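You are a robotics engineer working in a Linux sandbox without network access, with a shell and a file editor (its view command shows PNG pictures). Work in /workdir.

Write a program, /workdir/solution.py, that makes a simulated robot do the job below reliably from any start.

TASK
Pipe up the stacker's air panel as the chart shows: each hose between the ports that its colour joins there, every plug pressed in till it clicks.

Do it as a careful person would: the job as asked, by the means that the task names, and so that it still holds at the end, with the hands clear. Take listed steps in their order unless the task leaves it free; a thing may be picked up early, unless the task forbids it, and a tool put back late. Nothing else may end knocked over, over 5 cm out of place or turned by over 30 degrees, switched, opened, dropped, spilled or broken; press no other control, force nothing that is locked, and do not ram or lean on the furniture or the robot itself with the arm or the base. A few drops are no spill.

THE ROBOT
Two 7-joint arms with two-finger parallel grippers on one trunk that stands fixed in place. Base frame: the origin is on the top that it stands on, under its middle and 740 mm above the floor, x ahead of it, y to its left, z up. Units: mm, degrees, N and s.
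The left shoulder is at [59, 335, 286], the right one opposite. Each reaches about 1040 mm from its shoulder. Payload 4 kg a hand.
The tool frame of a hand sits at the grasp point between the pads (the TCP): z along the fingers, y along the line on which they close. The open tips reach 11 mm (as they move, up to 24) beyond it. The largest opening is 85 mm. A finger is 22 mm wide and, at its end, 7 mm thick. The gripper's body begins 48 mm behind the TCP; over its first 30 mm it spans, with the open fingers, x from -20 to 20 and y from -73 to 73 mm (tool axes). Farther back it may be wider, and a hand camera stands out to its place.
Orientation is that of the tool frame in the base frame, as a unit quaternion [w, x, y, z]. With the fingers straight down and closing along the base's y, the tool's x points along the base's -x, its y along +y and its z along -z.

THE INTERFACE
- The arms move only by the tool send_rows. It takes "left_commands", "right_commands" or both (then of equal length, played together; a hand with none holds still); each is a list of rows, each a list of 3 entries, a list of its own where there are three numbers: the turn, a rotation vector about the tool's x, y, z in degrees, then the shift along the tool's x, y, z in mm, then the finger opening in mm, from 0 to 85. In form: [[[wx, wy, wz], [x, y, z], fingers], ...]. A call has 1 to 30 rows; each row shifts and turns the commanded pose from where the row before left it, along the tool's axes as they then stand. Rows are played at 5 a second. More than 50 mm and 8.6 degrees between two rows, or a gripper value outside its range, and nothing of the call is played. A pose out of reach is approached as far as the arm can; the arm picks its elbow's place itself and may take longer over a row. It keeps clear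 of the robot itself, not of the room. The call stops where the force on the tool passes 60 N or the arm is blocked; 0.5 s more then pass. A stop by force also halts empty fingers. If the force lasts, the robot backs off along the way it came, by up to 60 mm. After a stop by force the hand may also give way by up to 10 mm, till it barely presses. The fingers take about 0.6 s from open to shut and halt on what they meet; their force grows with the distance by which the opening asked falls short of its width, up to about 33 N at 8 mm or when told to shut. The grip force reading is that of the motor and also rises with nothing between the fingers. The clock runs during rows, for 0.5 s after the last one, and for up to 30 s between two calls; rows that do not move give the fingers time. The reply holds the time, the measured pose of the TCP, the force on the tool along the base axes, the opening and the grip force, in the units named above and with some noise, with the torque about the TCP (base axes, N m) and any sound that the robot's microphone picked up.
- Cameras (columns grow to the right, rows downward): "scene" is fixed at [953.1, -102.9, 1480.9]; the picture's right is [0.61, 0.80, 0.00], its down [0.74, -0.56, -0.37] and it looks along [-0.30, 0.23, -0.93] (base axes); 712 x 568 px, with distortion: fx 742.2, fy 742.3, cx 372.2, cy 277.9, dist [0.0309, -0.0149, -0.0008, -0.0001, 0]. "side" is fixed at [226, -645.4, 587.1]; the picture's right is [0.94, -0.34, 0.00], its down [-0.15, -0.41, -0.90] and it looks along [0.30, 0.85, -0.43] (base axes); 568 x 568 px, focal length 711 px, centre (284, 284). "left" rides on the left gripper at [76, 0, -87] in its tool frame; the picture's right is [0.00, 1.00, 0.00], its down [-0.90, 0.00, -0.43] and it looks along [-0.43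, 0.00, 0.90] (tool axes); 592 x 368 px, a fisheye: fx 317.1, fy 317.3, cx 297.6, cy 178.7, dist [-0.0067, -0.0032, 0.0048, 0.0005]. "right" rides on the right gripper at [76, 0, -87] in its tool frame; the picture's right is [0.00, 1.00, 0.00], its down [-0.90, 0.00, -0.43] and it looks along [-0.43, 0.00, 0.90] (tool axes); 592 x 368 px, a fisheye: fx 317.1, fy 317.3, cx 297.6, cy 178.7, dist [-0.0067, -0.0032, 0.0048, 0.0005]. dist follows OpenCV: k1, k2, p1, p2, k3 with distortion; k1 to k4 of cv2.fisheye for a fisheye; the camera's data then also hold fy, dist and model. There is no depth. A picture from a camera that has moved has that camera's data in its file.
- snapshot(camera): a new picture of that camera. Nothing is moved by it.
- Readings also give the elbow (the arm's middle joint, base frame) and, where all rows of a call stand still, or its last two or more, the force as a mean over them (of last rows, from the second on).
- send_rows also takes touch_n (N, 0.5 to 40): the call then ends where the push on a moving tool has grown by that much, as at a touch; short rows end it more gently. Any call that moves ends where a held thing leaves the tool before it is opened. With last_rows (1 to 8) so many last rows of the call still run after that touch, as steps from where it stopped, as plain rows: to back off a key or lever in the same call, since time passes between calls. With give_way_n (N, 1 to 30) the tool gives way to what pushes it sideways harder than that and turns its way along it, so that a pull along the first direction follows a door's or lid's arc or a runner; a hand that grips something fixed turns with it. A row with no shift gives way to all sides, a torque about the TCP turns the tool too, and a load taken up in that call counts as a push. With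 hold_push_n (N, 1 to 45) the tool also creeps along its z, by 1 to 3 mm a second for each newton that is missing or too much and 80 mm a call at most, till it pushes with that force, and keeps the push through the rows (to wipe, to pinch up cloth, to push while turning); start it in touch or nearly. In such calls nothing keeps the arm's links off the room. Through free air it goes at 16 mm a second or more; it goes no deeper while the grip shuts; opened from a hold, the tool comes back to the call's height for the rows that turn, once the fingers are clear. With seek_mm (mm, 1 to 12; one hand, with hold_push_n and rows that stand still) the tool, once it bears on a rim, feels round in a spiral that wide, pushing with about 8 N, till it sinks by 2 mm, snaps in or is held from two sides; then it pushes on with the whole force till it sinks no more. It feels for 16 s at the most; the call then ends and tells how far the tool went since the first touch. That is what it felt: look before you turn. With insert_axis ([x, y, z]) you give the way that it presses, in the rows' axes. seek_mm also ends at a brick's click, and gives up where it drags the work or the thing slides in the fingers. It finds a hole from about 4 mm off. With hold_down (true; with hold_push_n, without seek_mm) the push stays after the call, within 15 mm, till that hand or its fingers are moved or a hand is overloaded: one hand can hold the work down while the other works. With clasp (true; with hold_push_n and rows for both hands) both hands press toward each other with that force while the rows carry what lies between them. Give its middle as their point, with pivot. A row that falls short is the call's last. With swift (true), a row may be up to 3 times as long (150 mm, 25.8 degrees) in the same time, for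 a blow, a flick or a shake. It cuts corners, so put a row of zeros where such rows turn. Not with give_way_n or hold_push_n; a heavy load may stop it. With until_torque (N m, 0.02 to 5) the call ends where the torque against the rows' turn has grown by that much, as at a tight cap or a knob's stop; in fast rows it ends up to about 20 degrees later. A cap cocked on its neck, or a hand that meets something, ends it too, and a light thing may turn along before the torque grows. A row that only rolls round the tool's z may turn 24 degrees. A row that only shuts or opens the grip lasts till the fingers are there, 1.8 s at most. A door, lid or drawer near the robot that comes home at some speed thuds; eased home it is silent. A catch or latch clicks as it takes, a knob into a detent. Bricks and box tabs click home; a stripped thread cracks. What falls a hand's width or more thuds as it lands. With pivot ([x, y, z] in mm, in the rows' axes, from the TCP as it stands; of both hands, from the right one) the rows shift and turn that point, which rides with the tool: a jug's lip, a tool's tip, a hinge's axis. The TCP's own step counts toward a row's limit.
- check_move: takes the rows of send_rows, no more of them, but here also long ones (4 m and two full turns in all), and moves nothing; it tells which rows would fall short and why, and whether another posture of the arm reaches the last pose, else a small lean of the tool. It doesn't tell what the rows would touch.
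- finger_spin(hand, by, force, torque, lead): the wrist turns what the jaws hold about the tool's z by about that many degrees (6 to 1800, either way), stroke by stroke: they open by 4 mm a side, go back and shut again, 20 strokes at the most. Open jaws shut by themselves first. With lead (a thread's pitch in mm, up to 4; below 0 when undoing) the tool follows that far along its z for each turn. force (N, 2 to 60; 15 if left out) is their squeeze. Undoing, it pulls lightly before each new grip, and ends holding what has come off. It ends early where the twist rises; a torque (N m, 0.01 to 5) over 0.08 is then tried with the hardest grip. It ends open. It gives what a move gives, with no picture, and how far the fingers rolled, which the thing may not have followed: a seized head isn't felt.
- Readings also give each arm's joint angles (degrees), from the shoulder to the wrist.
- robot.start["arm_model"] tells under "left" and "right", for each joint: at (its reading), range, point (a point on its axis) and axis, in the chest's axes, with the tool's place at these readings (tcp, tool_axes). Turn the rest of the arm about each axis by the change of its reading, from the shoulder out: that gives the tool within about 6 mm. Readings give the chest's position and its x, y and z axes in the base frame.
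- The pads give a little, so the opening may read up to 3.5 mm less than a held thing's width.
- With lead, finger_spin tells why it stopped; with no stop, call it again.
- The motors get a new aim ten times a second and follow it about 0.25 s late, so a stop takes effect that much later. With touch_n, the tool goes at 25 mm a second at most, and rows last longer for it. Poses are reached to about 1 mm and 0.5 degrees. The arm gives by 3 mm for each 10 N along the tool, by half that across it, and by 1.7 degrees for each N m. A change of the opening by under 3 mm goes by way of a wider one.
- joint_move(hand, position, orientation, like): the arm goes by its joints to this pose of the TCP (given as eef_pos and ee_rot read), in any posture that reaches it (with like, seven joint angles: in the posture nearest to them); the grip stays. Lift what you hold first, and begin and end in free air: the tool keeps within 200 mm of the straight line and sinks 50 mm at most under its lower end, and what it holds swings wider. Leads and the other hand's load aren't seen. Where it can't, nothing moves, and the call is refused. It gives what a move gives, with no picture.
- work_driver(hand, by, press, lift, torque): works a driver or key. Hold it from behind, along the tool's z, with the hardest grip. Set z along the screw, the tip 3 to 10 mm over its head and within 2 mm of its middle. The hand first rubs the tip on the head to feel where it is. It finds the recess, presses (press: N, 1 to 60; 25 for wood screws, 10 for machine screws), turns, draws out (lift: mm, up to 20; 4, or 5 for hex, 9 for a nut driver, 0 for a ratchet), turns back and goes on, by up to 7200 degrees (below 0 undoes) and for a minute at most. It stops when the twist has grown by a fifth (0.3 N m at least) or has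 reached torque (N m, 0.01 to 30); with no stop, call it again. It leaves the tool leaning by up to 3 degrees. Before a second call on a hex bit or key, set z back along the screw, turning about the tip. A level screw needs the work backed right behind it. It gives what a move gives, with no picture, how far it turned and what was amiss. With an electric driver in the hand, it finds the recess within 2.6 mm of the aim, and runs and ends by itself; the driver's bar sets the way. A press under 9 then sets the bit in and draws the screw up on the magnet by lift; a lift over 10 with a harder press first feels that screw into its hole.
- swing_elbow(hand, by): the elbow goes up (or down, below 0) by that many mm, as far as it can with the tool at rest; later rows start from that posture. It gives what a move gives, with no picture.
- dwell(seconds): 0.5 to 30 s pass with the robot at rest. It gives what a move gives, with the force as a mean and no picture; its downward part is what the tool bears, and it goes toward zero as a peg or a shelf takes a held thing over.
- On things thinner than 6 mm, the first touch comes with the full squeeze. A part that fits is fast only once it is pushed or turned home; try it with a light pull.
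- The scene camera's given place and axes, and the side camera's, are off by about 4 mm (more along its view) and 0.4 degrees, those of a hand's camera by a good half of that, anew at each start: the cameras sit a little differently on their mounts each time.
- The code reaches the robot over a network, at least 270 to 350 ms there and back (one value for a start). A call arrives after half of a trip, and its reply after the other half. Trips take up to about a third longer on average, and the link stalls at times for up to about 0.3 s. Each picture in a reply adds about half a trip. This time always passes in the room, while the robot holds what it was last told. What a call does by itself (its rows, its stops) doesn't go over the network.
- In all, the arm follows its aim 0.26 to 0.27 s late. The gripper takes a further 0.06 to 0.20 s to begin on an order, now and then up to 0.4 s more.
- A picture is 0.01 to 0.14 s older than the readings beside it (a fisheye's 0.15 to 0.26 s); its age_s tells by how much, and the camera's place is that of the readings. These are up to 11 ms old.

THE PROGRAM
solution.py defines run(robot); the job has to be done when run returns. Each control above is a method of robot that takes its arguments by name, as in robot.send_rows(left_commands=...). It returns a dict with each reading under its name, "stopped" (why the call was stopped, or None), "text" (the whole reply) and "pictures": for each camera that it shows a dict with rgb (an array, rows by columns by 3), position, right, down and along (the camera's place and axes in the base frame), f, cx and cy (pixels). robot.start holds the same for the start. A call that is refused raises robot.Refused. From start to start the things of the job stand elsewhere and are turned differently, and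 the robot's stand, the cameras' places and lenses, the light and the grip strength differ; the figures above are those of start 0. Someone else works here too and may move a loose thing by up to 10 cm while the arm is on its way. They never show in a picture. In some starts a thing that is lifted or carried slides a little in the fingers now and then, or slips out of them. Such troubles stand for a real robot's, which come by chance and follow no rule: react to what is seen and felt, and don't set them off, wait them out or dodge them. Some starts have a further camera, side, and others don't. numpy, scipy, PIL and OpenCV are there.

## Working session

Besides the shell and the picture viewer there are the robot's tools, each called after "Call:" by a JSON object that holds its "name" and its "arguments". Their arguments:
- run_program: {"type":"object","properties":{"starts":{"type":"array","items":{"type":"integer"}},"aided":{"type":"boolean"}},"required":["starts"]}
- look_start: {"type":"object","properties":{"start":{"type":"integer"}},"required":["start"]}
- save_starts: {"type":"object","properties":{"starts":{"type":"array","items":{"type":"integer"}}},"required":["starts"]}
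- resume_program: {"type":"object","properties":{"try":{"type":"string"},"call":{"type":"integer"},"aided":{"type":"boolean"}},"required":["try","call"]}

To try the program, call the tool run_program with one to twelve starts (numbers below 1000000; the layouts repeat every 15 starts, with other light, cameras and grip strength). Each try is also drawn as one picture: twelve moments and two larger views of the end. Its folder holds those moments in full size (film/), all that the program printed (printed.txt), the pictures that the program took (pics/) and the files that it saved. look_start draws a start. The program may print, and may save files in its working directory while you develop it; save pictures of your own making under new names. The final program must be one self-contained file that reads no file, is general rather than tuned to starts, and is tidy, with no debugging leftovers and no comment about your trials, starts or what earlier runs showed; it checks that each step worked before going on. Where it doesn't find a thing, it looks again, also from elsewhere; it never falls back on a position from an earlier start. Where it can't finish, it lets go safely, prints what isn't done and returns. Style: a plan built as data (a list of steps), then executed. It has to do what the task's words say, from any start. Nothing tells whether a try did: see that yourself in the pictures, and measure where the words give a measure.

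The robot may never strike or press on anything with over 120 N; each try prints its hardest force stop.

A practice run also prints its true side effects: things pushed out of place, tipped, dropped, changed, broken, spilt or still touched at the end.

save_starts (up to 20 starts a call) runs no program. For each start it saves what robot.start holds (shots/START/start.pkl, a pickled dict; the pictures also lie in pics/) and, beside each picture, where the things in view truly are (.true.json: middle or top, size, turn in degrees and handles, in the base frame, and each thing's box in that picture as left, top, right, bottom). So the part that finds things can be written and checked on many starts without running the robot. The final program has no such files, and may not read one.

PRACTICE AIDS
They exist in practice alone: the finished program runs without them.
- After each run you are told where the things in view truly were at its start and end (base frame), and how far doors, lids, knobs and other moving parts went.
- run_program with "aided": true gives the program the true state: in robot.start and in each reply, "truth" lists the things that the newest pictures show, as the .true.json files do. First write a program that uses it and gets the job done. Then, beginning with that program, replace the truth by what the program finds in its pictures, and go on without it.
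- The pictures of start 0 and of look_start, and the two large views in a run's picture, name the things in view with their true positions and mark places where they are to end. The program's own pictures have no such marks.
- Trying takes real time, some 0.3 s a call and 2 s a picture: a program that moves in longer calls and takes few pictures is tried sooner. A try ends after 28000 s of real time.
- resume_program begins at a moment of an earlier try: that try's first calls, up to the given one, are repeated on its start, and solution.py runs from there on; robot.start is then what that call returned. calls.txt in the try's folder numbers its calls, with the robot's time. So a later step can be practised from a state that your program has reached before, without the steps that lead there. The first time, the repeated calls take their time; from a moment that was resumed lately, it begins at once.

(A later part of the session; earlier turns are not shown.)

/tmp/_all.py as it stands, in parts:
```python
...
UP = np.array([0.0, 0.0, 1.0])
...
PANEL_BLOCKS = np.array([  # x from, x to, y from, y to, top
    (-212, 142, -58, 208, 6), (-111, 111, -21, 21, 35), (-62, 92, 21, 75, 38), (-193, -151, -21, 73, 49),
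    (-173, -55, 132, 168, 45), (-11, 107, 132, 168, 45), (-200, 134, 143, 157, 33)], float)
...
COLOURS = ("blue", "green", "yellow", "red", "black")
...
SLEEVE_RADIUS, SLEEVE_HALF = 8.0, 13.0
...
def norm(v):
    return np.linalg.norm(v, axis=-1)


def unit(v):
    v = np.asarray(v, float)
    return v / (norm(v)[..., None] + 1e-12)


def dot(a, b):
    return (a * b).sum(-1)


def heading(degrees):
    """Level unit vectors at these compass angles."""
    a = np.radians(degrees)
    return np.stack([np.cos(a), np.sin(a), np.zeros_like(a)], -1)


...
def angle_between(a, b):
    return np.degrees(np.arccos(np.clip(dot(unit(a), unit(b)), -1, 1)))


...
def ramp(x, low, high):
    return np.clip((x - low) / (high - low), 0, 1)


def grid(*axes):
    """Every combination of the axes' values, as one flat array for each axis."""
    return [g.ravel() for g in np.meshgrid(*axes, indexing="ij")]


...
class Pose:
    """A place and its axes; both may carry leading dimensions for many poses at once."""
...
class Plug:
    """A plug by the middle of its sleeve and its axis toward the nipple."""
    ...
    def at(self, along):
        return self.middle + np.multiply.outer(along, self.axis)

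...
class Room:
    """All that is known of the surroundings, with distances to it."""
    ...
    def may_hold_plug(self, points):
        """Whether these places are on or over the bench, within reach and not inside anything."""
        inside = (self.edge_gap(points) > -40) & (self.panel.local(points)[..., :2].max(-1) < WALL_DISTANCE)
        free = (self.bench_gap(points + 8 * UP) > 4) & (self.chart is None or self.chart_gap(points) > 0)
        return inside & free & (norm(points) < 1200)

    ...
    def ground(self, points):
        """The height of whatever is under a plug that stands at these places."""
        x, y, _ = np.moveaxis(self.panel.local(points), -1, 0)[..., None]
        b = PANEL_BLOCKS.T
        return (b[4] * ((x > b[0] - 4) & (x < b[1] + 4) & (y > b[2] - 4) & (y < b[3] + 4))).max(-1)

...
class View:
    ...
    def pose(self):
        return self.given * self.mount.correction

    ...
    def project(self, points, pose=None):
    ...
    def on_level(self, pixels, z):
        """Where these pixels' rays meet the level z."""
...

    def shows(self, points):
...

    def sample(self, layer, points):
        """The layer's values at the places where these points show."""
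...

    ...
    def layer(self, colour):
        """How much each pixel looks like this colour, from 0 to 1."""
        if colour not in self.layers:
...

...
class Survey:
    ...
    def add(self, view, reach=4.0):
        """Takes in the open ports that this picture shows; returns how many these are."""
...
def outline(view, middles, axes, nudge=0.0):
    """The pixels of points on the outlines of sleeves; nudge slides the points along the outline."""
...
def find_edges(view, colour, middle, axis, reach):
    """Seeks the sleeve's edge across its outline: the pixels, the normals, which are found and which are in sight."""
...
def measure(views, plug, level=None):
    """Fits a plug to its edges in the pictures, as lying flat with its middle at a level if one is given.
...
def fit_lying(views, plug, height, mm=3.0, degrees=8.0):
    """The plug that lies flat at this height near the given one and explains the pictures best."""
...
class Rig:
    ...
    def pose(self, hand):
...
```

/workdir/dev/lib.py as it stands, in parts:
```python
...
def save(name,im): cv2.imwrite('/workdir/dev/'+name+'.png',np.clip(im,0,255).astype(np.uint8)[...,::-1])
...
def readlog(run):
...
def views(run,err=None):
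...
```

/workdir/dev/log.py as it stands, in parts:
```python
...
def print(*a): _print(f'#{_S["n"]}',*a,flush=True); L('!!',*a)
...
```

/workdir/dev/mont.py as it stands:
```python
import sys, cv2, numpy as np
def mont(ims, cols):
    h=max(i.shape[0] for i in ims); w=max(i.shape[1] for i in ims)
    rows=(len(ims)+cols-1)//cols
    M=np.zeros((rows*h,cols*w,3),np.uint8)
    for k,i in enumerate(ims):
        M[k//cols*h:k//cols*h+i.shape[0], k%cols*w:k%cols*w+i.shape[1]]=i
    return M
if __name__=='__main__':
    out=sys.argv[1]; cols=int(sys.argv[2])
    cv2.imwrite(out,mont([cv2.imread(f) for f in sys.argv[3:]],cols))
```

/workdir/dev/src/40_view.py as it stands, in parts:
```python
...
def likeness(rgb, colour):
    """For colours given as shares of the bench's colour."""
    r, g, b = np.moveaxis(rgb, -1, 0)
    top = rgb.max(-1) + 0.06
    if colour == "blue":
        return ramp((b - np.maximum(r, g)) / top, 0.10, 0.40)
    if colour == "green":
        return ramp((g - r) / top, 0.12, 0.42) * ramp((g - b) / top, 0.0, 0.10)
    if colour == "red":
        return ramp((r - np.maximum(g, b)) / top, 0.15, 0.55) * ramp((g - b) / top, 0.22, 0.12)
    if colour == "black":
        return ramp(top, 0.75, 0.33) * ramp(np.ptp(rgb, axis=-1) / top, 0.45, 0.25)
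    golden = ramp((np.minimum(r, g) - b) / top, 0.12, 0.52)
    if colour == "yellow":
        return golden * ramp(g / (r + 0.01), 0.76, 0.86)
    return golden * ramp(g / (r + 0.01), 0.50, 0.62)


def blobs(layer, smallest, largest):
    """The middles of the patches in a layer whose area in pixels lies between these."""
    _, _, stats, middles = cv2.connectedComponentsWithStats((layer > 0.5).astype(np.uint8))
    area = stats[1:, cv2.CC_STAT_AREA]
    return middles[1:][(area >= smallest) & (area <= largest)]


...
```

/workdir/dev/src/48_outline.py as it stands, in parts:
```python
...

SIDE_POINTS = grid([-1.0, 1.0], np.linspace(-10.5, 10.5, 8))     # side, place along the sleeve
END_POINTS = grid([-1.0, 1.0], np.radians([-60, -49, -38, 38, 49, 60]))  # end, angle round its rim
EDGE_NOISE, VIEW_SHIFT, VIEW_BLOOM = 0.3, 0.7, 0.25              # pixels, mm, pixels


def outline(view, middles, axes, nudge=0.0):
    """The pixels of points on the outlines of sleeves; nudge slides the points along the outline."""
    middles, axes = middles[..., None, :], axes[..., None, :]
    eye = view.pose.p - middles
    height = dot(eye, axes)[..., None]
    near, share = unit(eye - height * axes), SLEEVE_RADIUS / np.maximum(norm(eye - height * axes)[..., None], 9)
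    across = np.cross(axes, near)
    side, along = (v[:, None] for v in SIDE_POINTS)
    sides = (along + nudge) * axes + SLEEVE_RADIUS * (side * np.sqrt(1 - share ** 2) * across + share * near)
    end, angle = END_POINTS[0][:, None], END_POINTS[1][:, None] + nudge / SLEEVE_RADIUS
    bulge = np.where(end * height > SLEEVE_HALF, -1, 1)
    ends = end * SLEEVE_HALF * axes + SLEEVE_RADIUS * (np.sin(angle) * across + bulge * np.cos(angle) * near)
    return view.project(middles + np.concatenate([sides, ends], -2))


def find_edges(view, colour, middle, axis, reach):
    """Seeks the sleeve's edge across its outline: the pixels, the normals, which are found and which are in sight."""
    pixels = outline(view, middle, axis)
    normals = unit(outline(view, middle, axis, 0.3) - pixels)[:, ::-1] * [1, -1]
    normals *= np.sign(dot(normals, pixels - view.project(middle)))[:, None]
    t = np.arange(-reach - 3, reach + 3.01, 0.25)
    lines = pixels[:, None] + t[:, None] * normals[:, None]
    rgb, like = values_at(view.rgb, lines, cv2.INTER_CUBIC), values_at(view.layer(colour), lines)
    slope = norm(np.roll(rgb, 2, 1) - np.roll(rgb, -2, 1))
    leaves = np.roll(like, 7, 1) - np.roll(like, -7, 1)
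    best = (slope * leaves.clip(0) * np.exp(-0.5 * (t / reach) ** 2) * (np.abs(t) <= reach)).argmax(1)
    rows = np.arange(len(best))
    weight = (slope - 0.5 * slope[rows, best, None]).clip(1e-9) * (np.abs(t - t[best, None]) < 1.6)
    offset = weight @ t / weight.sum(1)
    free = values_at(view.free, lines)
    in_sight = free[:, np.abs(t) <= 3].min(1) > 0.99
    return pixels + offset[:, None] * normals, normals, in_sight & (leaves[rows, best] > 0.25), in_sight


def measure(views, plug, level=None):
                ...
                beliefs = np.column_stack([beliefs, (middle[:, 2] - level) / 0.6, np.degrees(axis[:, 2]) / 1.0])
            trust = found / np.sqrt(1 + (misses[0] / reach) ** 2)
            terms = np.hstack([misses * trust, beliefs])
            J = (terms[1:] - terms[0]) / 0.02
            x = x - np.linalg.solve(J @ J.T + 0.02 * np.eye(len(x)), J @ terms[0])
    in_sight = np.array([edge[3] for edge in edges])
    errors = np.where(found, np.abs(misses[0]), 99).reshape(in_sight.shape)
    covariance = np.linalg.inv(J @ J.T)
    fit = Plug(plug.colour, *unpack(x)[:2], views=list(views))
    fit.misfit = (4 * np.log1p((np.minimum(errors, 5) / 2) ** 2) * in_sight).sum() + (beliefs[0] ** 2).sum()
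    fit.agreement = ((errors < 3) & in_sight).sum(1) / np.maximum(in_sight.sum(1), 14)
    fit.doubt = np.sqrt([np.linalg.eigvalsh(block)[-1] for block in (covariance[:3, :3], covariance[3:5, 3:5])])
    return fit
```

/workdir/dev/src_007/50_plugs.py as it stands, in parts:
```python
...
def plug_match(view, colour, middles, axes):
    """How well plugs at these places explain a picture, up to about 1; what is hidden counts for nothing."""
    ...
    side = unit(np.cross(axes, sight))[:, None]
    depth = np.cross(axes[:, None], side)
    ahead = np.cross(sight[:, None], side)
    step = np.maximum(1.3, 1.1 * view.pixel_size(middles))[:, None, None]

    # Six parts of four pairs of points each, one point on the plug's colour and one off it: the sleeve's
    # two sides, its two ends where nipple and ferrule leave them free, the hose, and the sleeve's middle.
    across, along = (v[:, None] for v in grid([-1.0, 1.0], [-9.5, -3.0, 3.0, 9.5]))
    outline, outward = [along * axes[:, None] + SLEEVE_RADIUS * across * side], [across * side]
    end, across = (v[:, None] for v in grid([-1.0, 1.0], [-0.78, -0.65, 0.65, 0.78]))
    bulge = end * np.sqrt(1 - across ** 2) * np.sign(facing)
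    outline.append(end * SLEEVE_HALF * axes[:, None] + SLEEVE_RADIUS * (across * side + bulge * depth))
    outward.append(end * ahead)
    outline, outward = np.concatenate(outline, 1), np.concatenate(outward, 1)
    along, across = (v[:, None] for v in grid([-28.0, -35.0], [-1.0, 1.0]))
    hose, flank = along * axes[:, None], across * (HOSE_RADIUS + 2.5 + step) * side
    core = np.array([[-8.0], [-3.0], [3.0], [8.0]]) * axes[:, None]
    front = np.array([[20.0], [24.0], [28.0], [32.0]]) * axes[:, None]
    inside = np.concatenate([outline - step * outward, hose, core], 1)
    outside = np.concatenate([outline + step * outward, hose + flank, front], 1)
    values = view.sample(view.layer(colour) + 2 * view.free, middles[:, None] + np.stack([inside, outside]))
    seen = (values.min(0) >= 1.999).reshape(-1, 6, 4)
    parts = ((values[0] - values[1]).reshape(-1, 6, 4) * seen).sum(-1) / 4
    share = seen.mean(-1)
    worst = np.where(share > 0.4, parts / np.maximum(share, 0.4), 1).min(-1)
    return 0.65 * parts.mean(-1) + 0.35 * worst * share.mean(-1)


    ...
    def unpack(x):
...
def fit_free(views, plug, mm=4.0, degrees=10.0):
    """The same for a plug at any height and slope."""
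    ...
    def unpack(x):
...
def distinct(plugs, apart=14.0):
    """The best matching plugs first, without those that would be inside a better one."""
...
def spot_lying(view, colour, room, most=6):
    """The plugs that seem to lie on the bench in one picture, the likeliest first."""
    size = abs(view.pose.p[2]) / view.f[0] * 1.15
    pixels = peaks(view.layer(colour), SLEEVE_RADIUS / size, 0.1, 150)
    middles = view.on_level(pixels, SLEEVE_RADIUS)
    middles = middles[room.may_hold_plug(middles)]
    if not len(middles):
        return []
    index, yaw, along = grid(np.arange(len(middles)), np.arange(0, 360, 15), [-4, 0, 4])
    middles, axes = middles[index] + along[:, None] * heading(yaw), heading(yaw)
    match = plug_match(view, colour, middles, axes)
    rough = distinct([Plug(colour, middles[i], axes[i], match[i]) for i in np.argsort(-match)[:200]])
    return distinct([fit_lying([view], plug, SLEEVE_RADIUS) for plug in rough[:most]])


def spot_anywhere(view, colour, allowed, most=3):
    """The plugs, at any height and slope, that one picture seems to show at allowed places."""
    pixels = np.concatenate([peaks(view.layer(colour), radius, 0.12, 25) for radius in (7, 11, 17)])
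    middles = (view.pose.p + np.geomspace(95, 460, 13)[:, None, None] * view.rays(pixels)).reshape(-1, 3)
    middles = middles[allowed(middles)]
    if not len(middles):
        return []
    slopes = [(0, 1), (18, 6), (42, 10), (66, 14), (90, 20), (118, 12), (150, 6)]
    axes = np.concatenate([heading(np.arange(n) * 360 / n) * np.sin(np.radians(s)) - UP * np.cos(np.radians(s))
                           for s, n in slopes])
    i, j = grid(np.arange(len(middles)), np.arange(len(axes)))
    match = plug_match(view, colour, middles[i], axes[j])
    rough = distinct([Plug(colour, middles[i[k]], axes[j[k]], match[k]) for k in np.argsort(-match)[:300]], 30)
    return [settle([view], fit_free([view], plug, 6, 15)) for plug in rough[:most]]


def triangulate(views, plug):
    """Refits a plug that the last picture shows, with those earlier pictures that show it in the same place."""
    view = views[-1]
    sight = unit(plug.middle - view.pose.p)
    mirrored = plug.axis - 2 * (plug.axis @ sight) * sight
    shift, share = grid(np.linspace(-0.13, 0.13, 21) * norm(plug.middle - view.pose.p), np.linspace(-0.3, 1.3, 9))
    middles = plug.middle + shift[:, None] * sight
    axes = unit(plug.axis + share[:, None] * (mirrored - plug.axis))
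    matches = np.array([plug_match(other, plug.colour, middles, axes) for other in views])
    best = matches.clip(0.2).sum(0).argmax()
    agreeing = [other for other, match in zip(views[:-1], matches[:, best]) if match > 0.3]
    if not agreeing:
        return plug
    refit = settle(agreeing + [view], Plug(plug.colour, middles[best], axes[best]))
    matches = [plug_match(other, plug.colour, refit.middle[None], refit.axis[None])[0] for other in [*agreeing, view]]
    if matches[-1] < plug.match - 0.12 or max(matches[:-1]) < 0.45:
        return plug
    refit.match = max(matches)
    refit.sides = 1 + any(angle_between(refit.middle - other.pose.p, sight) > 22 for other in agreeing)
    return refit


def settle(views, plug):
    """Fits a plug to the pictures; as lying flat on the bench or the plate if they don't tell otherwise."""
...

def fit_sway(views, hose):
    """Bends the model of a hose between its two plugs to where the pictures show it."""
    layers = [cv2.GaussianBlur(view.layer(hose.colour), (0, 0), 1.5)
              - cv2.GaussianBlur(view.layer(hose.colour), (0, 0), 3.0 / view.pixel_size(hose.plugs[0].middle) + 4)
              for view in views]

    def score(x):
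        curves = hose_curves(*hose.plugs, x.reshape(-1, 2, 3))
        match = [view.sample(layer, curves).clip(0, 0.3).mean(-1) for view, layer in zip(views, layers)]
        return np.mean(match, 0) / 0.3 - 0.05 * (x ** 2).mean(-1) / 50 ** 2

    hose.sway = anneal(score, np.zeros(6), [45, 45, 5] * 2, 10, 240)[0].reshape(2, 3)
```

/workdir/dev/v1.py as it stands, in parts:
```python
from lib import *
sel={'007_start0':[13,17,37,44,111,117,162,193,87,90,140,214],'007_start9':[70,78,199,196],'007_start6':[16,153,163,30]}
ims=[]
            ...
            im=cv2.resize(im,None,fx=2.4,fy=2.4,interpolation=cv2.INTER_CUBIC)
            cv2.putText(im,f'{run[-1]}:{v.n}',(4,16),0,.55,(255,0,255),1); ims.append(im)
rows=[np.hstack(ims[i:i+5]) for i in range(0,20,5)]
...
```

```bash
cd /workdir/dev; cat > t15.py <<'E'
from lib import *
rows=[]
for run in ('007_start0','007_start9','007_start6'):
    V,_=views(run); V=[v for v in V if v.cam=='left' and v.truth and v.n>11]
    for i,v in enumerate(V):
        for t in v.truth:
            if not t['name'].endswith('plug') or t['tilt']<89 or t['centre'][2]>8: continue
            c=np.array(t['centre']); col=t['name'].split()[0]
            if norm(c-v.pose.p)>330 or not v.shows(c+np.array([[20,0,0],[-20,0,0],[0,20,0],[0,-20,0]])).all() or v.opening<20: continue
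            g=max((fit_lying([v],Plug(col,c-1.5*ax,ax),8.0,2,3) for ax in heading(t['yaw']+np.array([-90.,90]))),key=lambda p:p.match)
            if g.match<.5: continue
            a=measure([v],g,8.0)
            m=a.middle*[1,1,0]+[0,0,8]; m=v.on_level(v.project(a.middle),8.0); ax=unit(a.axis*[1,1,0])
            px,n,f,_=find_edges(v,col,m,ax,2.5); r=dot(px-outline(v,m,ax),n); r[~f]=np.nan
            d=norm(c-v.pose.p)
            rows.append((COLOURS.index(col),int(run[-1]),d,(np.nanmedian(r[:8])+np.nanmedian(r[8:16]))/2,(np.nanmedian(r[16:22])+np.nanmedian(r[22:]))/2,a.agreement[0],g.match))
A=np.array(rows); print(len(A))
for k,c in enumerate(COLOURS):
    for lo,hi in((100,180),(180,240),(240,330)):
        B=A[(A[:,0]==k)&(A[:,2]>lo)&(A[:,2]<=hi)]
        if len(B): print(c,lo,len(B),'side px %.2f±%.2f end px %.2f±%.2f agree p10 %.2f match p10 %.2f'%(np.nanmedian(B[:,3]),np.nanstd(B[:,3]),np.nanmedian(B[:,4]),np.nanstd(B[:,4]),np.percentile(B[:,5],10),np.percentile(B[:,6],10)))
for s in (0,9,6): B=A[A[:,1]==s]; print(s,np.nanmedian(B[:,3:5],0))
E
python3 t15.py 2>&1 | grep -v Warn
```

```text
  rows.append((COLOURS.index(col),int(run[-1]),d,(np.nanmedian(r[:8])+np.nanmedian(r[8:16]))/2,(np.nanmedian(r[16:22])+np.nanmedian(r[22:]))/2,a.agreement[0],g.match))
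289
blue 100 12 side px -0.35±0.10 end px -0.58±0.07 agree p10 1.00 match p10 0.94
blue 180 20 side px -0.29±0.09 end px -0.50±0.14 agree p10 0.96 match p10 0.89
blue 240 22 side px -0.21±0.29 end px -0.35±0.12 agree p10 0.93 match p10 0.81
green 100 7 side px -0.30±0.13 end px -0.40±0.12 agree p10 0.95 match p10 0.98
green 180 31 side px -0.16±0.11 end px -0.42±0.12 agree p10 0.93 match p10 0.82
green 240 12 side px -0.17±0.13 end px -0.35±0.16 agree p10 0.93 match p10 0.68
yellow 100 5 side px -0.46±0.05 end px -0.57±0.07 agree p10 0.96 match p10 0.87
yellow 180 18 side px -0.49±0.08 end px -0.58±0.24 agree p10 0.95 match p10 0.91
yellow 240 53 side px -0.38±0.19 end px -0.43±0.19 agree p10 0.93 match p10 0.74
red 100 9 side px -0.47±0.19 end px -0.60±0.09 agree p10 0.99 match p10 0.94
red 180 26 side px -0.44±0.12 end px -0.52±0.15 agree p10 0.93 match p10 0.82
red 240 24 side px -0.30±0.17 end px -0.50±0.15 agree p10 0.93 match p10 0.79
black 100 3 side px -0.38±0.02 end px -0.44±0.08 agree p10 0.63 match p10 0.55
black 180 24 side px -0.32±1.06 end px -0.61±0.22 agree p10 0.64 match p10 0.57
black 240 23 side px -0.33±0.36 end px -0.44±0.13 agree p10 0.86 match p10 0.55
0 [-0.4  -0.53]
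9 [-0.34 -0.45]
6 [-0.27 -0.43]
```

```bash
cd /workdir/dev; python3 - <<'E'
p='src/48_outline.py'; s=open(p).read()
s=s.replace('''SIDE_POINTS = grid([-1.0, 1.0], np.linspace(-10.5, 10.5, 8))     # side, place along the sleeve
END_POINTS = grid([-1.0, 1.0], np.radians([-60, -49, -38, 38, 49, 60]))  # end, angle round its rim
EDGE_NOISE, VIEW_SHIFT, VIEW_BLOOM = 0.3, 0.7, 0.25              # pixels, mm, pixels
''','''SIDE_POINTS = grid([-1.0, 1.0], np.linspace(-10.5, 10.5, 8))             # side, place along the sleeve
END_POINTS = grid([-1.0, 1.0], np.radians([-60, -49, -38, 38, 49, 60]))  # end, angle round its rim
RIM_RADIUS, RIM_HALF = 7.85, 12.75                                       # a sleeve's size as its rounded edges show it
EDGE_NOISE, VIEW_SHIFT, VIEW_BLOOM = 0.3, 0.7, 0.2                       # pixels, mm, pixels
''')
a=s.index("def outline"); b=s.index("def find_edges")
s=s[:a]+s[a:b].replace("SLEEVE_RADIUS","RIM_RADIUS").replace("SLEEVE_HALF","RIM_HALF")+s[b:]
s=s.replace('''    fit = Plug(plug.colour, *unpack(x)[:2], views=list(views))
''','''    middle, axis, seen = unpack(x)
    fit = Plug(plug.colour, middle, axis, views=list(views))
    fit.match = max(plug_match(view, plug.colour, place[None], axis[None])[0] for view, (place, _) in zip(views, seen))
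''')
open(p,'w').write(s)
p='src/50_plugs.py'; s=open(p).read()
a=s.index("def triangulate"); b=s.index("def fit_sway")
s=s[:a]+'''def settle(views, plug, room):
    """Measures a plug; as lying flat on the bench or the plate unless the pictures tell otherwise."""
    eye = views[-1].pose.p
    sight = unit(plug.middle - eye)
    best = measure(views, plug)
    if len(views) == 1:
        mirrored = Plug(plug.colour, plug.middle, plug.axis - 2 * (plug.axis @ sight) * sight)
        best = min(best, measure(views, mirrored), key=lambda fit: fit.misfit)
    if best.middle[2] < 30 and abs(best.axis[2]) < 0.5 and sight[2] < -0.2:
        level = SLEEVE_RADIUS + min(room.ground(best.middle), PANEL_BLOCKS[0, 4])
        middle = best.middle + (len(views) == 1) * sight * (level - best.middle[2]) / sight[2]
        flat = measure(views, Plug(plug.colour, middle, unit(best.axis - sight * best.axis[2] / sight[2])), level)
        if flat.misfit < best.misfit + 8:
            return flat
    return best


'''+s[b:]
s=s.replace("return [settle([view], fit_free([view], plug, 6, 15)) for plug in rough[:most]]","return [fit_free([view], plug, 6, 15) for plug in rough[:most]]")
open(p,'w').write(s)
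E
cat > t16.py <<'E'
from lib import *
run=sys.argv[1]
V,_=views(run); D=readlog(run); out=[]
for v,d in zip(V,D):
    if v.cam=='scene' or not v.truth or v.n<12 or v.opening<20: continue
    st=d['state']; room=Room(); room.panel=Pose(*st['panel']); room.chart=Pose(*st['chart'])
    allowed=lambda p: room.may_hold_plug(p)&(p[...,2]>-25)
    for col in {st['col'],'black'}:
        T=[t for t in v.truth if t['name']==col+' hose plug']
        t0=time.time()
        g=spot_lying(v,col,room,3)+spot_anywhere(v,col,allowed)
        F=[settle([v],p,room) for p in distinct(g)[:5] if p.match>0.3]
        F=distinct(F); used=set()
        for f in F:
            t=min(T,key=lambda t:norm(t['centre']-f.middle),default=None)
            e=f.at(1.5)-t['centre'] if t else np.ones(3)*999
            if norm(e)<20: used.add(id(t))
            tilt=min(angle_between(f.axis,UP),angle_between(f.axis,-UP))
            out.append(dict(run=run,n=v.n,col=col,kind='tp' if norm(e)<20 else 'fp',match=f.match,agree=f.agreement[0],misfit=f.misfit,doubt=f.doubt,e=e,dt=tilt-(min(t['tilt'],180-t['tilt']) if t else 0),tilt=t and t['tilt'],d=norm(f.middle-v.pose.p),p=f.middle,ok=bool(allowed(f.middle[None])[0]),cpu=time.time()-t0))
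        for t in T:
            c=np.array(t['centre'])
            if id(t) not in used and norm(c-v.pose.p)<330 and v.shows(c+14*np.vstack([np.eye(3),-np.eye(3)])).all(): out.append(dict(run=run,n=v.n,col=col,kind='miss',d=norm(c-v.pose.p),p=c,tilt=t['tilt']))
pickle.dump(out,open(f'/tmp/{run}.pkl','wb'))
E
cat > t17.py <<'E'
from lib import *
O=[o for r in sys.argv[1:] for o in pickle.load(open(f'/tmp/{r}.pkl','rb'))]
tp=[o for o in O if o['kind']=='tp']; fp=[o for o in O if o['kind']=='fp' and o['ok']]; ms=[o for o in O if o['kind']=='miss']
print(len(tp),len(fp),len(ms),'cpu',np.mean([o['cpu'] for o in tp]))
P=lambda o:f"{o['run'][-2:]}:{o['n']} {o['col']} m{o['match']:.2f} a{o['agree']:.2f} mf{o['misfit']:.0f} db{o['doubt'].round(1)} e{o['e'].round(1)} dt{o['dt']:.0f}/{o['tilt']} d{o['d']:.0f} z{o['p'][2]:.0f}"
q=lambda o:o['match']*o['agree']
for nm,S in(('black',[o for o in tp if o['col']=='black']),('col',[o for o in tp if o['col']!='black'])):
    print(nm,'q pct',np.percentile([q(o) for o in S],[2,5,10,25,50]),'err',np.percentile([norm(o['e']) for o in S if q(o)>.45],[50,75,90,97]),'tilt',np.percentile([abs(o['dt']) for o in S if q(o)>.45],[50,75,90,97]))
print('FP'); [print(P(o)) for o in sorted(fp,key=lambda o:-q(o))[:8]]
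print('bad TP'); [print(P(o)) for o in sorted([o for o in tp if q(o)>.45 and o['d']<300],key=lambda o:-norm(o['e'])-abs(o['dt'])/3)[:12]]
print('miss',[(o['run'][-2:],o['n'],o['col'],int(o['d']),int(o['p'][2])) for o in ms])
E
(python3 t16.py 007_start0 & (python3 t16.py 007_start9; ) ; wait; python3 t16.py 007_start6); python3 t17.py 007_start0 007_start9 007_start6
```

```text
255 431 26 cpu 0.7742298958348293
black q pct [0.2  0.25 0.27 0.4  0.56] err [1.96 2.31 2.93 3.33] tilt [0.26 0.41 0.7  2.57]
col q pct [0.43 0.61 0.68 0.79 0.87] err [1.54 2.5  3.47 6.12] tilt [ 0.35  1.27  4.57 13.96]
FP
t9:78 black m0.74 a0.71 mf71 db[2.9 1.4] e[14.6 -3.8 18.3] dt-53/90 d186 z28
t6:168 black m0.61 a0.86 mf64 db[6.2 4.5] e[-214.9 -264.1   37.6] dt-86/90 d303 z47
t9:31 black m0.61 a0.82 mf56 db[0.8 0.3] e[  98.4 -451.3  125.5] dt-64/90 d95 z132
t6:35 black m0.63 a0.79 mf71 db[3.5 1.4] e[  3.7 -22.3  13.6] dt-37/90 d208 z22
t6:182 black m0.53 a0.89 mf46 db[4.1 9.2] e[-107.  -172.    56.6] dt-87/90 d281 z63
t9:108 black m0.48 a0.94 mf27 db[ 7.3 11.9] e[-198.1 -443.    74.3] dt21/67 d300 z94
t9:28 black m0.47 a0.95 mf27 db[ 8.6 19. ] e[ -27.5 -592.9   53.5] dt-4/90 d324 z61
t0:20 black m0.46 a0.96 mf26 db[5.3 3.9] e[ -87.2 -155.2   27.8] dt-17/90 d287 z36
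bad TP
t6:75 yellow m0.94 a1.00 mf11 db[5. 4.] e[ 1.2  0.8 -3.3] dt-32/90 d288 z4
t9:81 black m0.66 a1.00 mf8 db[3.1 7.1] e[-2.8  1.5 -1.2] dt-33/90 d275 z8
t0:93 red m0.72 a0.79 mf72 db[1.9 4.7] e[-0.9 -7.  -1.3] dt12/0 d188 z69
t0:106 red m0.71 a0.89 mf40 db[2.2 4.3] e[ -0.1 -10.2  -1.9] dt2/3 d204 z59
t6:144 blue m0.97 a1.00 mf20 db[2.7 1.6] e[-0.5 -5.6  2.9] dt11/1 d186 z77
t0:140 green m0.93 a0.96 mf20 db[3.7 4.2] e[ 1.3 -4.7  2.7] dt10/5 d228 z47
t6:168 blue m0.86 a1.00 mf24 db[3.1 3.8] e[ 1.2 -1.   1.3] dt21/1 d214 z76
t0:142 green m0.87 a0.96 mf17 db[3.9 2.3] e[-4.  -2.6  4.5] dt6/5 d221 z49
t9:65 green m0.79 a1.00 mf16 db[4.1 4.8] e[ 0.  -3.   0.1] dt15/1 d251 z71
t0:216 blue m0.83 a1.00 mf24 db[2.2 2.4] e[0.3 0.8 0.8] dt20/1 d185 z75
t9:136 yellow m0.95 a1.00 mf19 db[3.5 3. ] e[-2.4 -0.9 -1.5] dt-14/90 d232 z6
t0:70 red m0.74 a0.93 mf23 db[4.3 4.1] e[-0.5 -2.6 -5.3] dt5/79 d240 z5
miss [('t0', 13, 'black', 197, 8), ('t0', 35, 'black', 306, 8), ('t0', 37, 'black', 226, 8), ('t0', 52, 'black', 196, 8), ('t0', 59, 'black', 279, 8), ('t0', 68, 'black', 215, 8), ('t0', 68, 'black', 311, 8), ('t9', 63, 'green', 218, 24), ('t9', 75, 'black', 151, 8), ('t9', 75, 'black', 183, 8), ('t9', 101, 'black', 230, 43), ('t9', 106, 'black', 263, 40), ('t9', 106, 'black', 316, 20), ('t9', 118, 'black', 298, 40), ('t9', 118, 'black', 282, 20), ('t9', 191, 'black', 298, 40), ('t9', 199, 'black', 237, 40), ('t9', 199, 'black', 290, 20), ('t9', 215, 'black', 301, 40), ('t9', 215, 'black', 317, 20), ('t9', 215, 'red', 261, 20), ('t6', 12, 'black', 236, 8), ('t6', 27, 'black', 183, 8), ('t6', 35, 'black', 235, 8), ('t6', 45, 'black', 220, 8), ('t6', 45, 'black', 253, 8)]
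```

```bash
cd /workdir/dev; cat > v2.py <<'E'
from lib import *
sel={'007_start0':[13,37,52,59,68],'007_start9':[75,78,101,106,199],'007_start6':[12,27,35,45,30]}
ims=[]
for run,ns in sel.items():
    V,_=views(run)
    for v in V:
        if v.n in ns:
            T=[t for t in v.truth if t['name']=='black hose plug']
            c=v.project(np.mean([t['centre'] for t in T],0)).round().astype(int)
            for img in (v.raw,np.repeat(v.layer('black')[...,None]*255,3,2).astype(np.uint8)):
                im=cv2.copyMakeBorder(img,200,200,200,200,cv2.BORDER_CONSTANT)[c[1]+130:c[1]+270,c[0]+130:c[0]+270]
                im=cv2.resize(im,(240,240),interpolation=cv2.INTER_CUBIC)
                cv2.putText(im,f'{run[-1]}:{v.n}',(4,16),0,.55,(255,0,255),1); ims.append(im)
            print(run[-1],v.n,[v.sample(v.rgb,np.array(t['centre'])+np.array([[0,0,0],[0,0,4.]])).max(-1).round(2) for t in T])
save('m1',mont(ims,6))
E
python3 v2.py
```

```text
0 13 [array([0.24, 0.54], dtype=float32), array([0.22, 0.43], dtype=float32)]
0 37 [array([0.22, 0.29], dtype=float32), array([0.29, 0.29], dtype=float32)]
0 52 [array([0.3 , 0.39], dtype=float32), array([0.39, 0.66], dtype=float32)]
0 59 [array([0.32, 0.37], dtype=float32), array([0.5 , 0.66], dtype=float32)]
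0 68 [array([0.36, 0.61], dtype=float32), array([1.04, 1.06], dtype=float32)]
9 75 [array([0.21, 0.38], dtype=float32), array([0.22, 0.39], dtype=float32)]
9 78 [array([0.23, 0.24], dtype=float32), array([0.24, 0.29], dtype=float32)]
9 101 [array([0.18, 0.19], dtype=float32), array([0.14, 0.14], dtype=float32)]
9 106 [array([0.18, 0.4 ], dtype=float32), array([0.45, 0.45], dtype=float32)]
9 199 [array([0.21, 0.34], dtype=float32), array([0.18, 0.53], dtype=float32)]
6 12 [array([0.26, 0.43], dtype=float32), array([0.21, 0.26], dtype=float32)]
6 27 [array([0.24, 0.45], dtype=float32), array([0.23, 0.3 ], dtype=float32)]
6 30 [array([0.26, 0.3 ], dtype=float32), array([0.27, 0.28], dtype=float32)]
6 35 [array([0.23, 0.26], dtype=float32), array([0.23, 0.27], dtype=float32)]
6 45 [array([0.24, 0.31], dtype=float32), array([0.27, 0.35], dtype=float32)]
```

View /workdir/dev/m1.png

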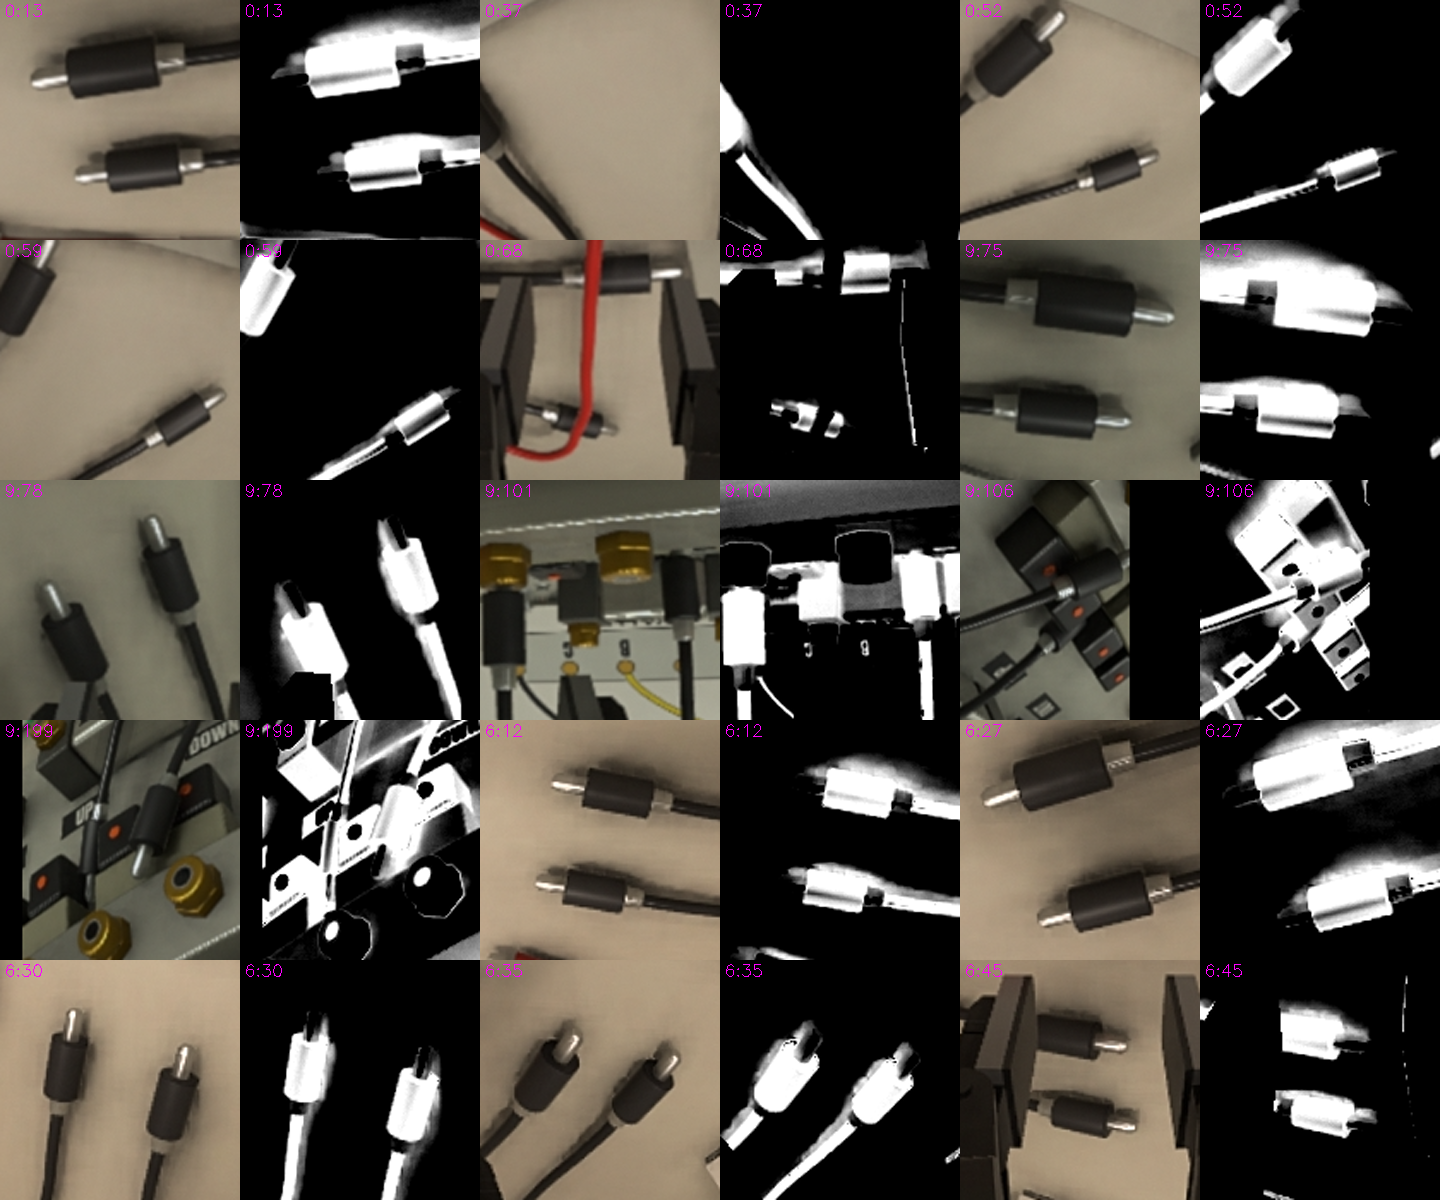

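```bash
cd /workdir/dev; cat > v3.py <<'E'
from lib import *
sel={'007_start0':[13,52,59],'007_start9':[75,78,199],'007_start6':[12,27,45]}
ims=[]
for run,ns in sel.items():
    V,_=views(run)
    for v in V:
        if v.n in ns:
            T=[t for t in v.truth if t['name']=='black hose plug']
            c=v.project(np.mean([t['centre'] for t in T],0)).round().astype(int)
            s=cv2.GaussianBlur(v.rgb,(0,0),0.8); ch=(s[...,2]-s[...,0])/(s.mean(-1)+.02)
            for img in ((np.clip(v.rgb,0,1)**.5*255).astype(np.uint8),np.repeat(np.clip(128+ch*400,0,255)[...,None],3,2).astype(np.uint8)):
                im=cv2.copyMakeBorder(img,200,200,200,200,cv2.BORDER_CONSTANT)[c[1]+130:c[1]+270,c[0]+130:c[0]+270]
                im=cv2.resize(im,(240,240),interpolation=cv2.INTER_CUBIC)
                cv2.putText(im,f'{run[-1]}:{v.n}',(4,16),0,.55,(255,0,255),1); ims.append(im)
save('m1',mont(ims,6))
E
python3 v3.py
```

```text
(no output)
```

View /workdir/dev/m1.png

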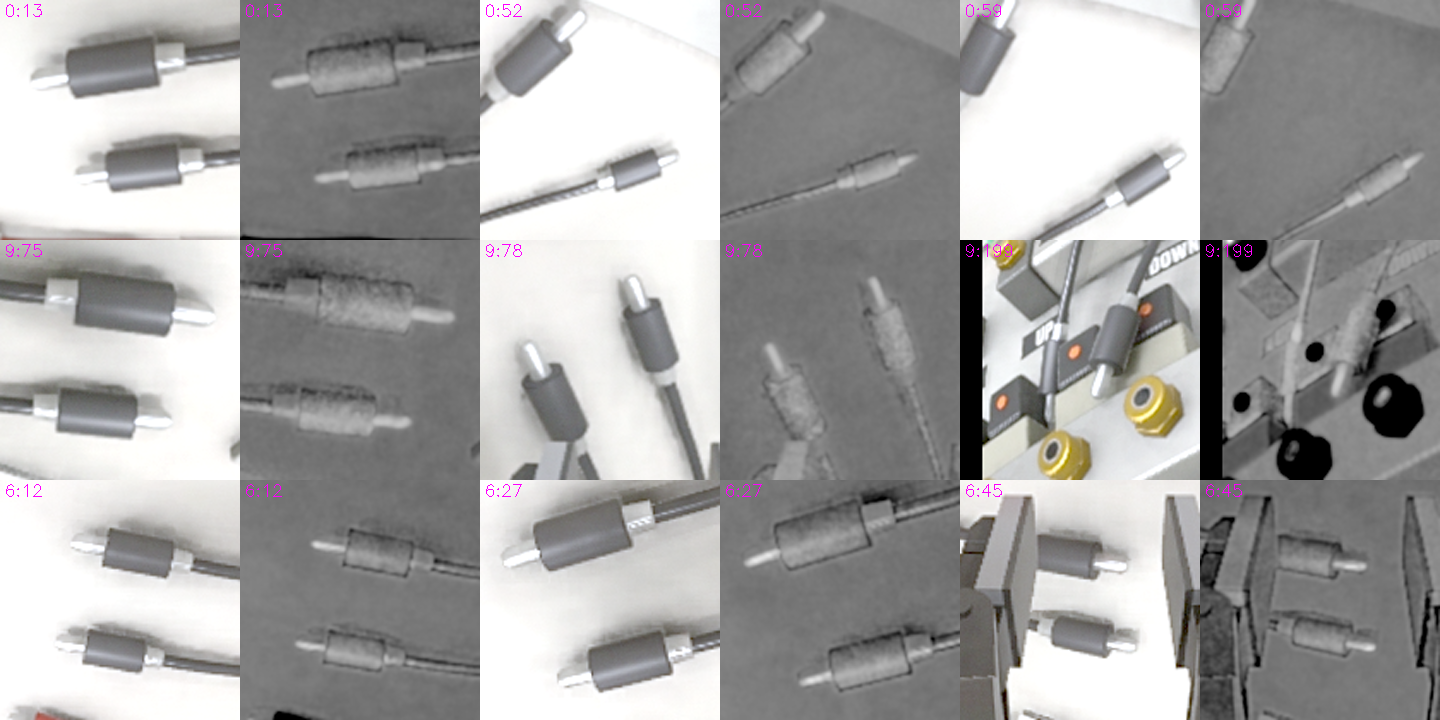

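```bash
cd /workdir/dev; python3 - <<'E'
p='src/40_view.py'; s=open(p).read()
s=s.replace('''        return ramp(top, 0.75, 0.33) * ramp(np.ptp(rgb, axis=-1) / top, 0.45, 0.25)
''','''        return ramp(np.log(top), -0.1, -2.1) * ramp(np.ptp(rgb, axis=-1) / top, 0.45, 0.25)
''')
s=s.replace('''def blobs(''','''def contrast(colour, inside, outside):
    """How well two likenesses fit a thing of this colour against something else; a shadow is half black."""
    if colour == "black":
        return ramp(inside, 0.15, 0.35) * np.clip(5 * (inside - outside), -1, 1)
    return inside - outside


def blobs(''')
open(p,'w').write(s)
p='src/48_outline.py'; s=open(p).read()
s=s.replace("leaves = np.roll(like, 7, 1) - np.roll(like, -7, 1)","leaves = contrast(colour, np.roll(like, 7, 1), np.roll(like, -7, 1))")
s=s.replace("(slope * leaves.clip(0) *","(slope / (rgb.max(-1) + 0.3) * leaves.clip(0) *")
open(p,'w').write(s)
p='src/50_plugs.py'; s=open(p).read()
s=s.replace("parts = ((values[0] - values[1]).reshape(-1, 6, 4) * seen).sum(-1) / 4","parts = (contrast(colour, *(values - 2)).reshape(-1, 6, 4) * seen).sum(-1) / 4")
s=s.replace("SLEEVE_RADIUS / size, 0.1, 150","SLEEVE_RADIUS / size, 0.06, 150").replace("radius, 0.12, 25","radius, 0.08, 25")
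s=s.replace("    front = np.array([[20.0], [24.0], [28.0], [32.0]]) * axes[:, None]","    front = np.array([[22.0], [-19.0], [30.0], [-20.5]]) * axes[:, None]")
open(p,'w').write(s)
E
(python3 t16.py 007_start0 & (python3 t16.py 007_start9; ) ; wait; python3 t16.py 007_start6); python3 t17.py 007_start0 007_start9 007_start6
```

```text
255 472 20 cpu 0.82128651749854
black q pct [0.11 0.38 0.43 0.58 0.8 ] err [2.17 2.56 3.05 4.45] tilt [0.26 0.4  0.69 2.26]
col q pct [0.44 0.56 0.64 0.76 0.85] err [1.54 2.48 3.46 6.2 ] tilt [ 0.38  1.17  3.67 13.77]
FP
t0:162 black m0.78 a0.96 mf35 db[4.1 5.5] e[-173.9 -179.1   24.4] dt-4/90 d303 z33
t0:165 black m0.71 a0.96 mf17 db[9.3 2.7] e[-174.9 -182.7   27.9] dt-4/90 d353 z36
t0:93 black m0.86 a0.79 mf55 db[4.8 1.6] e[-106.3  -56.    37.9] dt-8/90 d241 z46
t9:106 black m0.71 a0.89 mf48 db[3.3 9.5] e[-19.8  32.  -14.1] dt-1/89 d246 z26
t0:228 black m0.73 a0.86 mf42 db[4.1 7.8] e[ -92.1 -114.3   55.2] dt-85/90 d286 z62
t6:168 black m0.72 a0.86 mf64 db[5.8 5.2] e[-215.5 -260.9   36.8] dt-85/90 d306 z46
t0:191 black m0.80 a0.75 mf69 db[ 7.5 12.8] e[-112.  -118.3   29.4] dt-8/90 d426 z37
t6:126 black m0.70 a0.86 mf50 db[9.8 2.1] e[-442.9 -395.7   70.7] dt-15/90 d351 z79
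bad TP
t6:158 blue m0.80 a1.00 mf27 db[3.7 4.6] e[ 2.6 -1.3  2.6] dt62/1 d234 z76
t6:40 red m0.75 a0.96 mf21 db[2.6 3.5] e[1.8 1.3 2. ] dt-30/90 d212 z9
t0:106 red m0.72 a0.89 mf41 db[2.2 4.3] e[ -0.1 -10.3  -1.9] dt2/3 d204 z59
t6:62 yellow m0.90 a1.00 mf5 db[5.8 3.6] e[ 2.7  2.2 -9.4] dt-3/90 d300 z-1
t0:140 green m0.94 a1.00 mf16 db[3.8 3.4] e[ 1.4 -5.7  3.1] dt11/5 d227 z48
t6:144 blue m0.86 a1.00 mf21 db[2.7 1.6] e[-0.6 -5.7  2.9] dt11/1 d186 z77
t0:142 green m0.87 a0.93 mf20 db[3.9 2.3] e[-4.5 -2.9  4.8] dt6/5 d220 z49
t0:216 blue m0.83 a1.00 mf26 db[2.2 2.4] e[0.3 0.8 0.8] dt21/1 d185 z75
t9:65 green m0.80 a0.96 mf20 db[4.2 4.8] e[-0.1 -2.6  0.1] dt15/1 d251 z71
t0:191 yellow m0.92 a1.00 mf5 db[6.1 3. ] e[ 0.8  1.3 -5.8] dt-5/90 d298 z2
t0:70 red m0.70 a0.93 mf23 db[4.3 4.1] e[-0.5 -2.5 -5.2] dt5/79 d239 z5
t9:136 yellow m0.95 a1.00 mf19 db[3.6 3.6] e[-2.2 -0.8 -1.2] dt-14/90 d231 z6
miss [('t0', 13, 'black', 197, 8), ('t0', 35, 'black', 306, 8), ('t0', 37, 'black', 226, 8), ('t0', 59, 'black', 279, 8), ('t0', 68, 'black', 215, 8), ('t0', 68, 'black', 311, 8), ('t9', 63, 'green', 218, 24), ('t9', 106, 'black', 263, 40), ('t9', 106, 'black', 316, 20), ('t9', 118, 'black', 298, 40), ('t9', 118, 'black', 282, 20), ('t9', 191, 'black', 298, 40), ('t9', 199, 'black', 290, 20), ('t9', 215, 'black', 301, 40), ('t9', 215, 'black', 317, 20), ('t9', 215, 'red', 261, 20), ('t6', 12, 'black', 212, 8), ('t6', 27, 'black', 183, 8), ('t6', 43, 'black', 256, 8), ('t6', 45, 'black', 220, 8)]
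```

```bash
cd /workdir/dev; cat > v4.py <<'E'
from lib import *
sel={'007_start0':[13,37,162,93,228],'007_start9':[63,215],'007_start6':[12,27,43,40,168]}
ims=[]
for run,ns in sel.items():
    V,_=views(run); D=readlog(run)
    for v,d in zip(V,D):
        if v.n in ns:
            st=d['state']; room=Room(); room.panel=Pose(*st['panel']); room.chart=Pose(*st['chart'])
            col={63:'green',215:'red',40:'red'}.get(v.n,'black')
            allowed=lambda p: room.may_hold_plug(p)&(p[...,2]>-25)
            g=spot_lying(v,col,room,3)+spot_anywhere(v,col,allowed)
            im=cv2.resize(v.raw,None,fx=2,fy=2); C=[]
            for p in distinct(g)[:5]:
                f=settle([v],p,room)
                if p.match<.4: continue
                for P,c in((p,(0,255,255)),(f,(255,0,255))):
                    for x in outline(v,P.middle,P.axis): cv2.circle(im,(x*2+.5).round().astype(int),1,c,-1)
                cv2.putText(im,f'{p.match:.2f}>{f.match:.2f},{f.agreement[0]:.1f}',(v.project(p.middle)*2+[-50,-35]).astype(int),0,.45,(0,255,0),1); C.append(v.project(p.middle))
            c=(np.mean(C[:2],0)*2).astype(int) if C else (592,368)
            im=cv2.copyMakeBorder(im,400,400,400,400,cv2.BORDER_CONSTANT)[c[1]+220:c[1]+580,c[0]+220:c[0]+580].copy()
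            cv2.putText(im,f'{run[-1]}:{v.n}',(4,16),0,.55,(255,0,255),1); ims.append(im)
save('m1',mont(ims,4))
E
python3 v4.py
```

```text
(no output)
```

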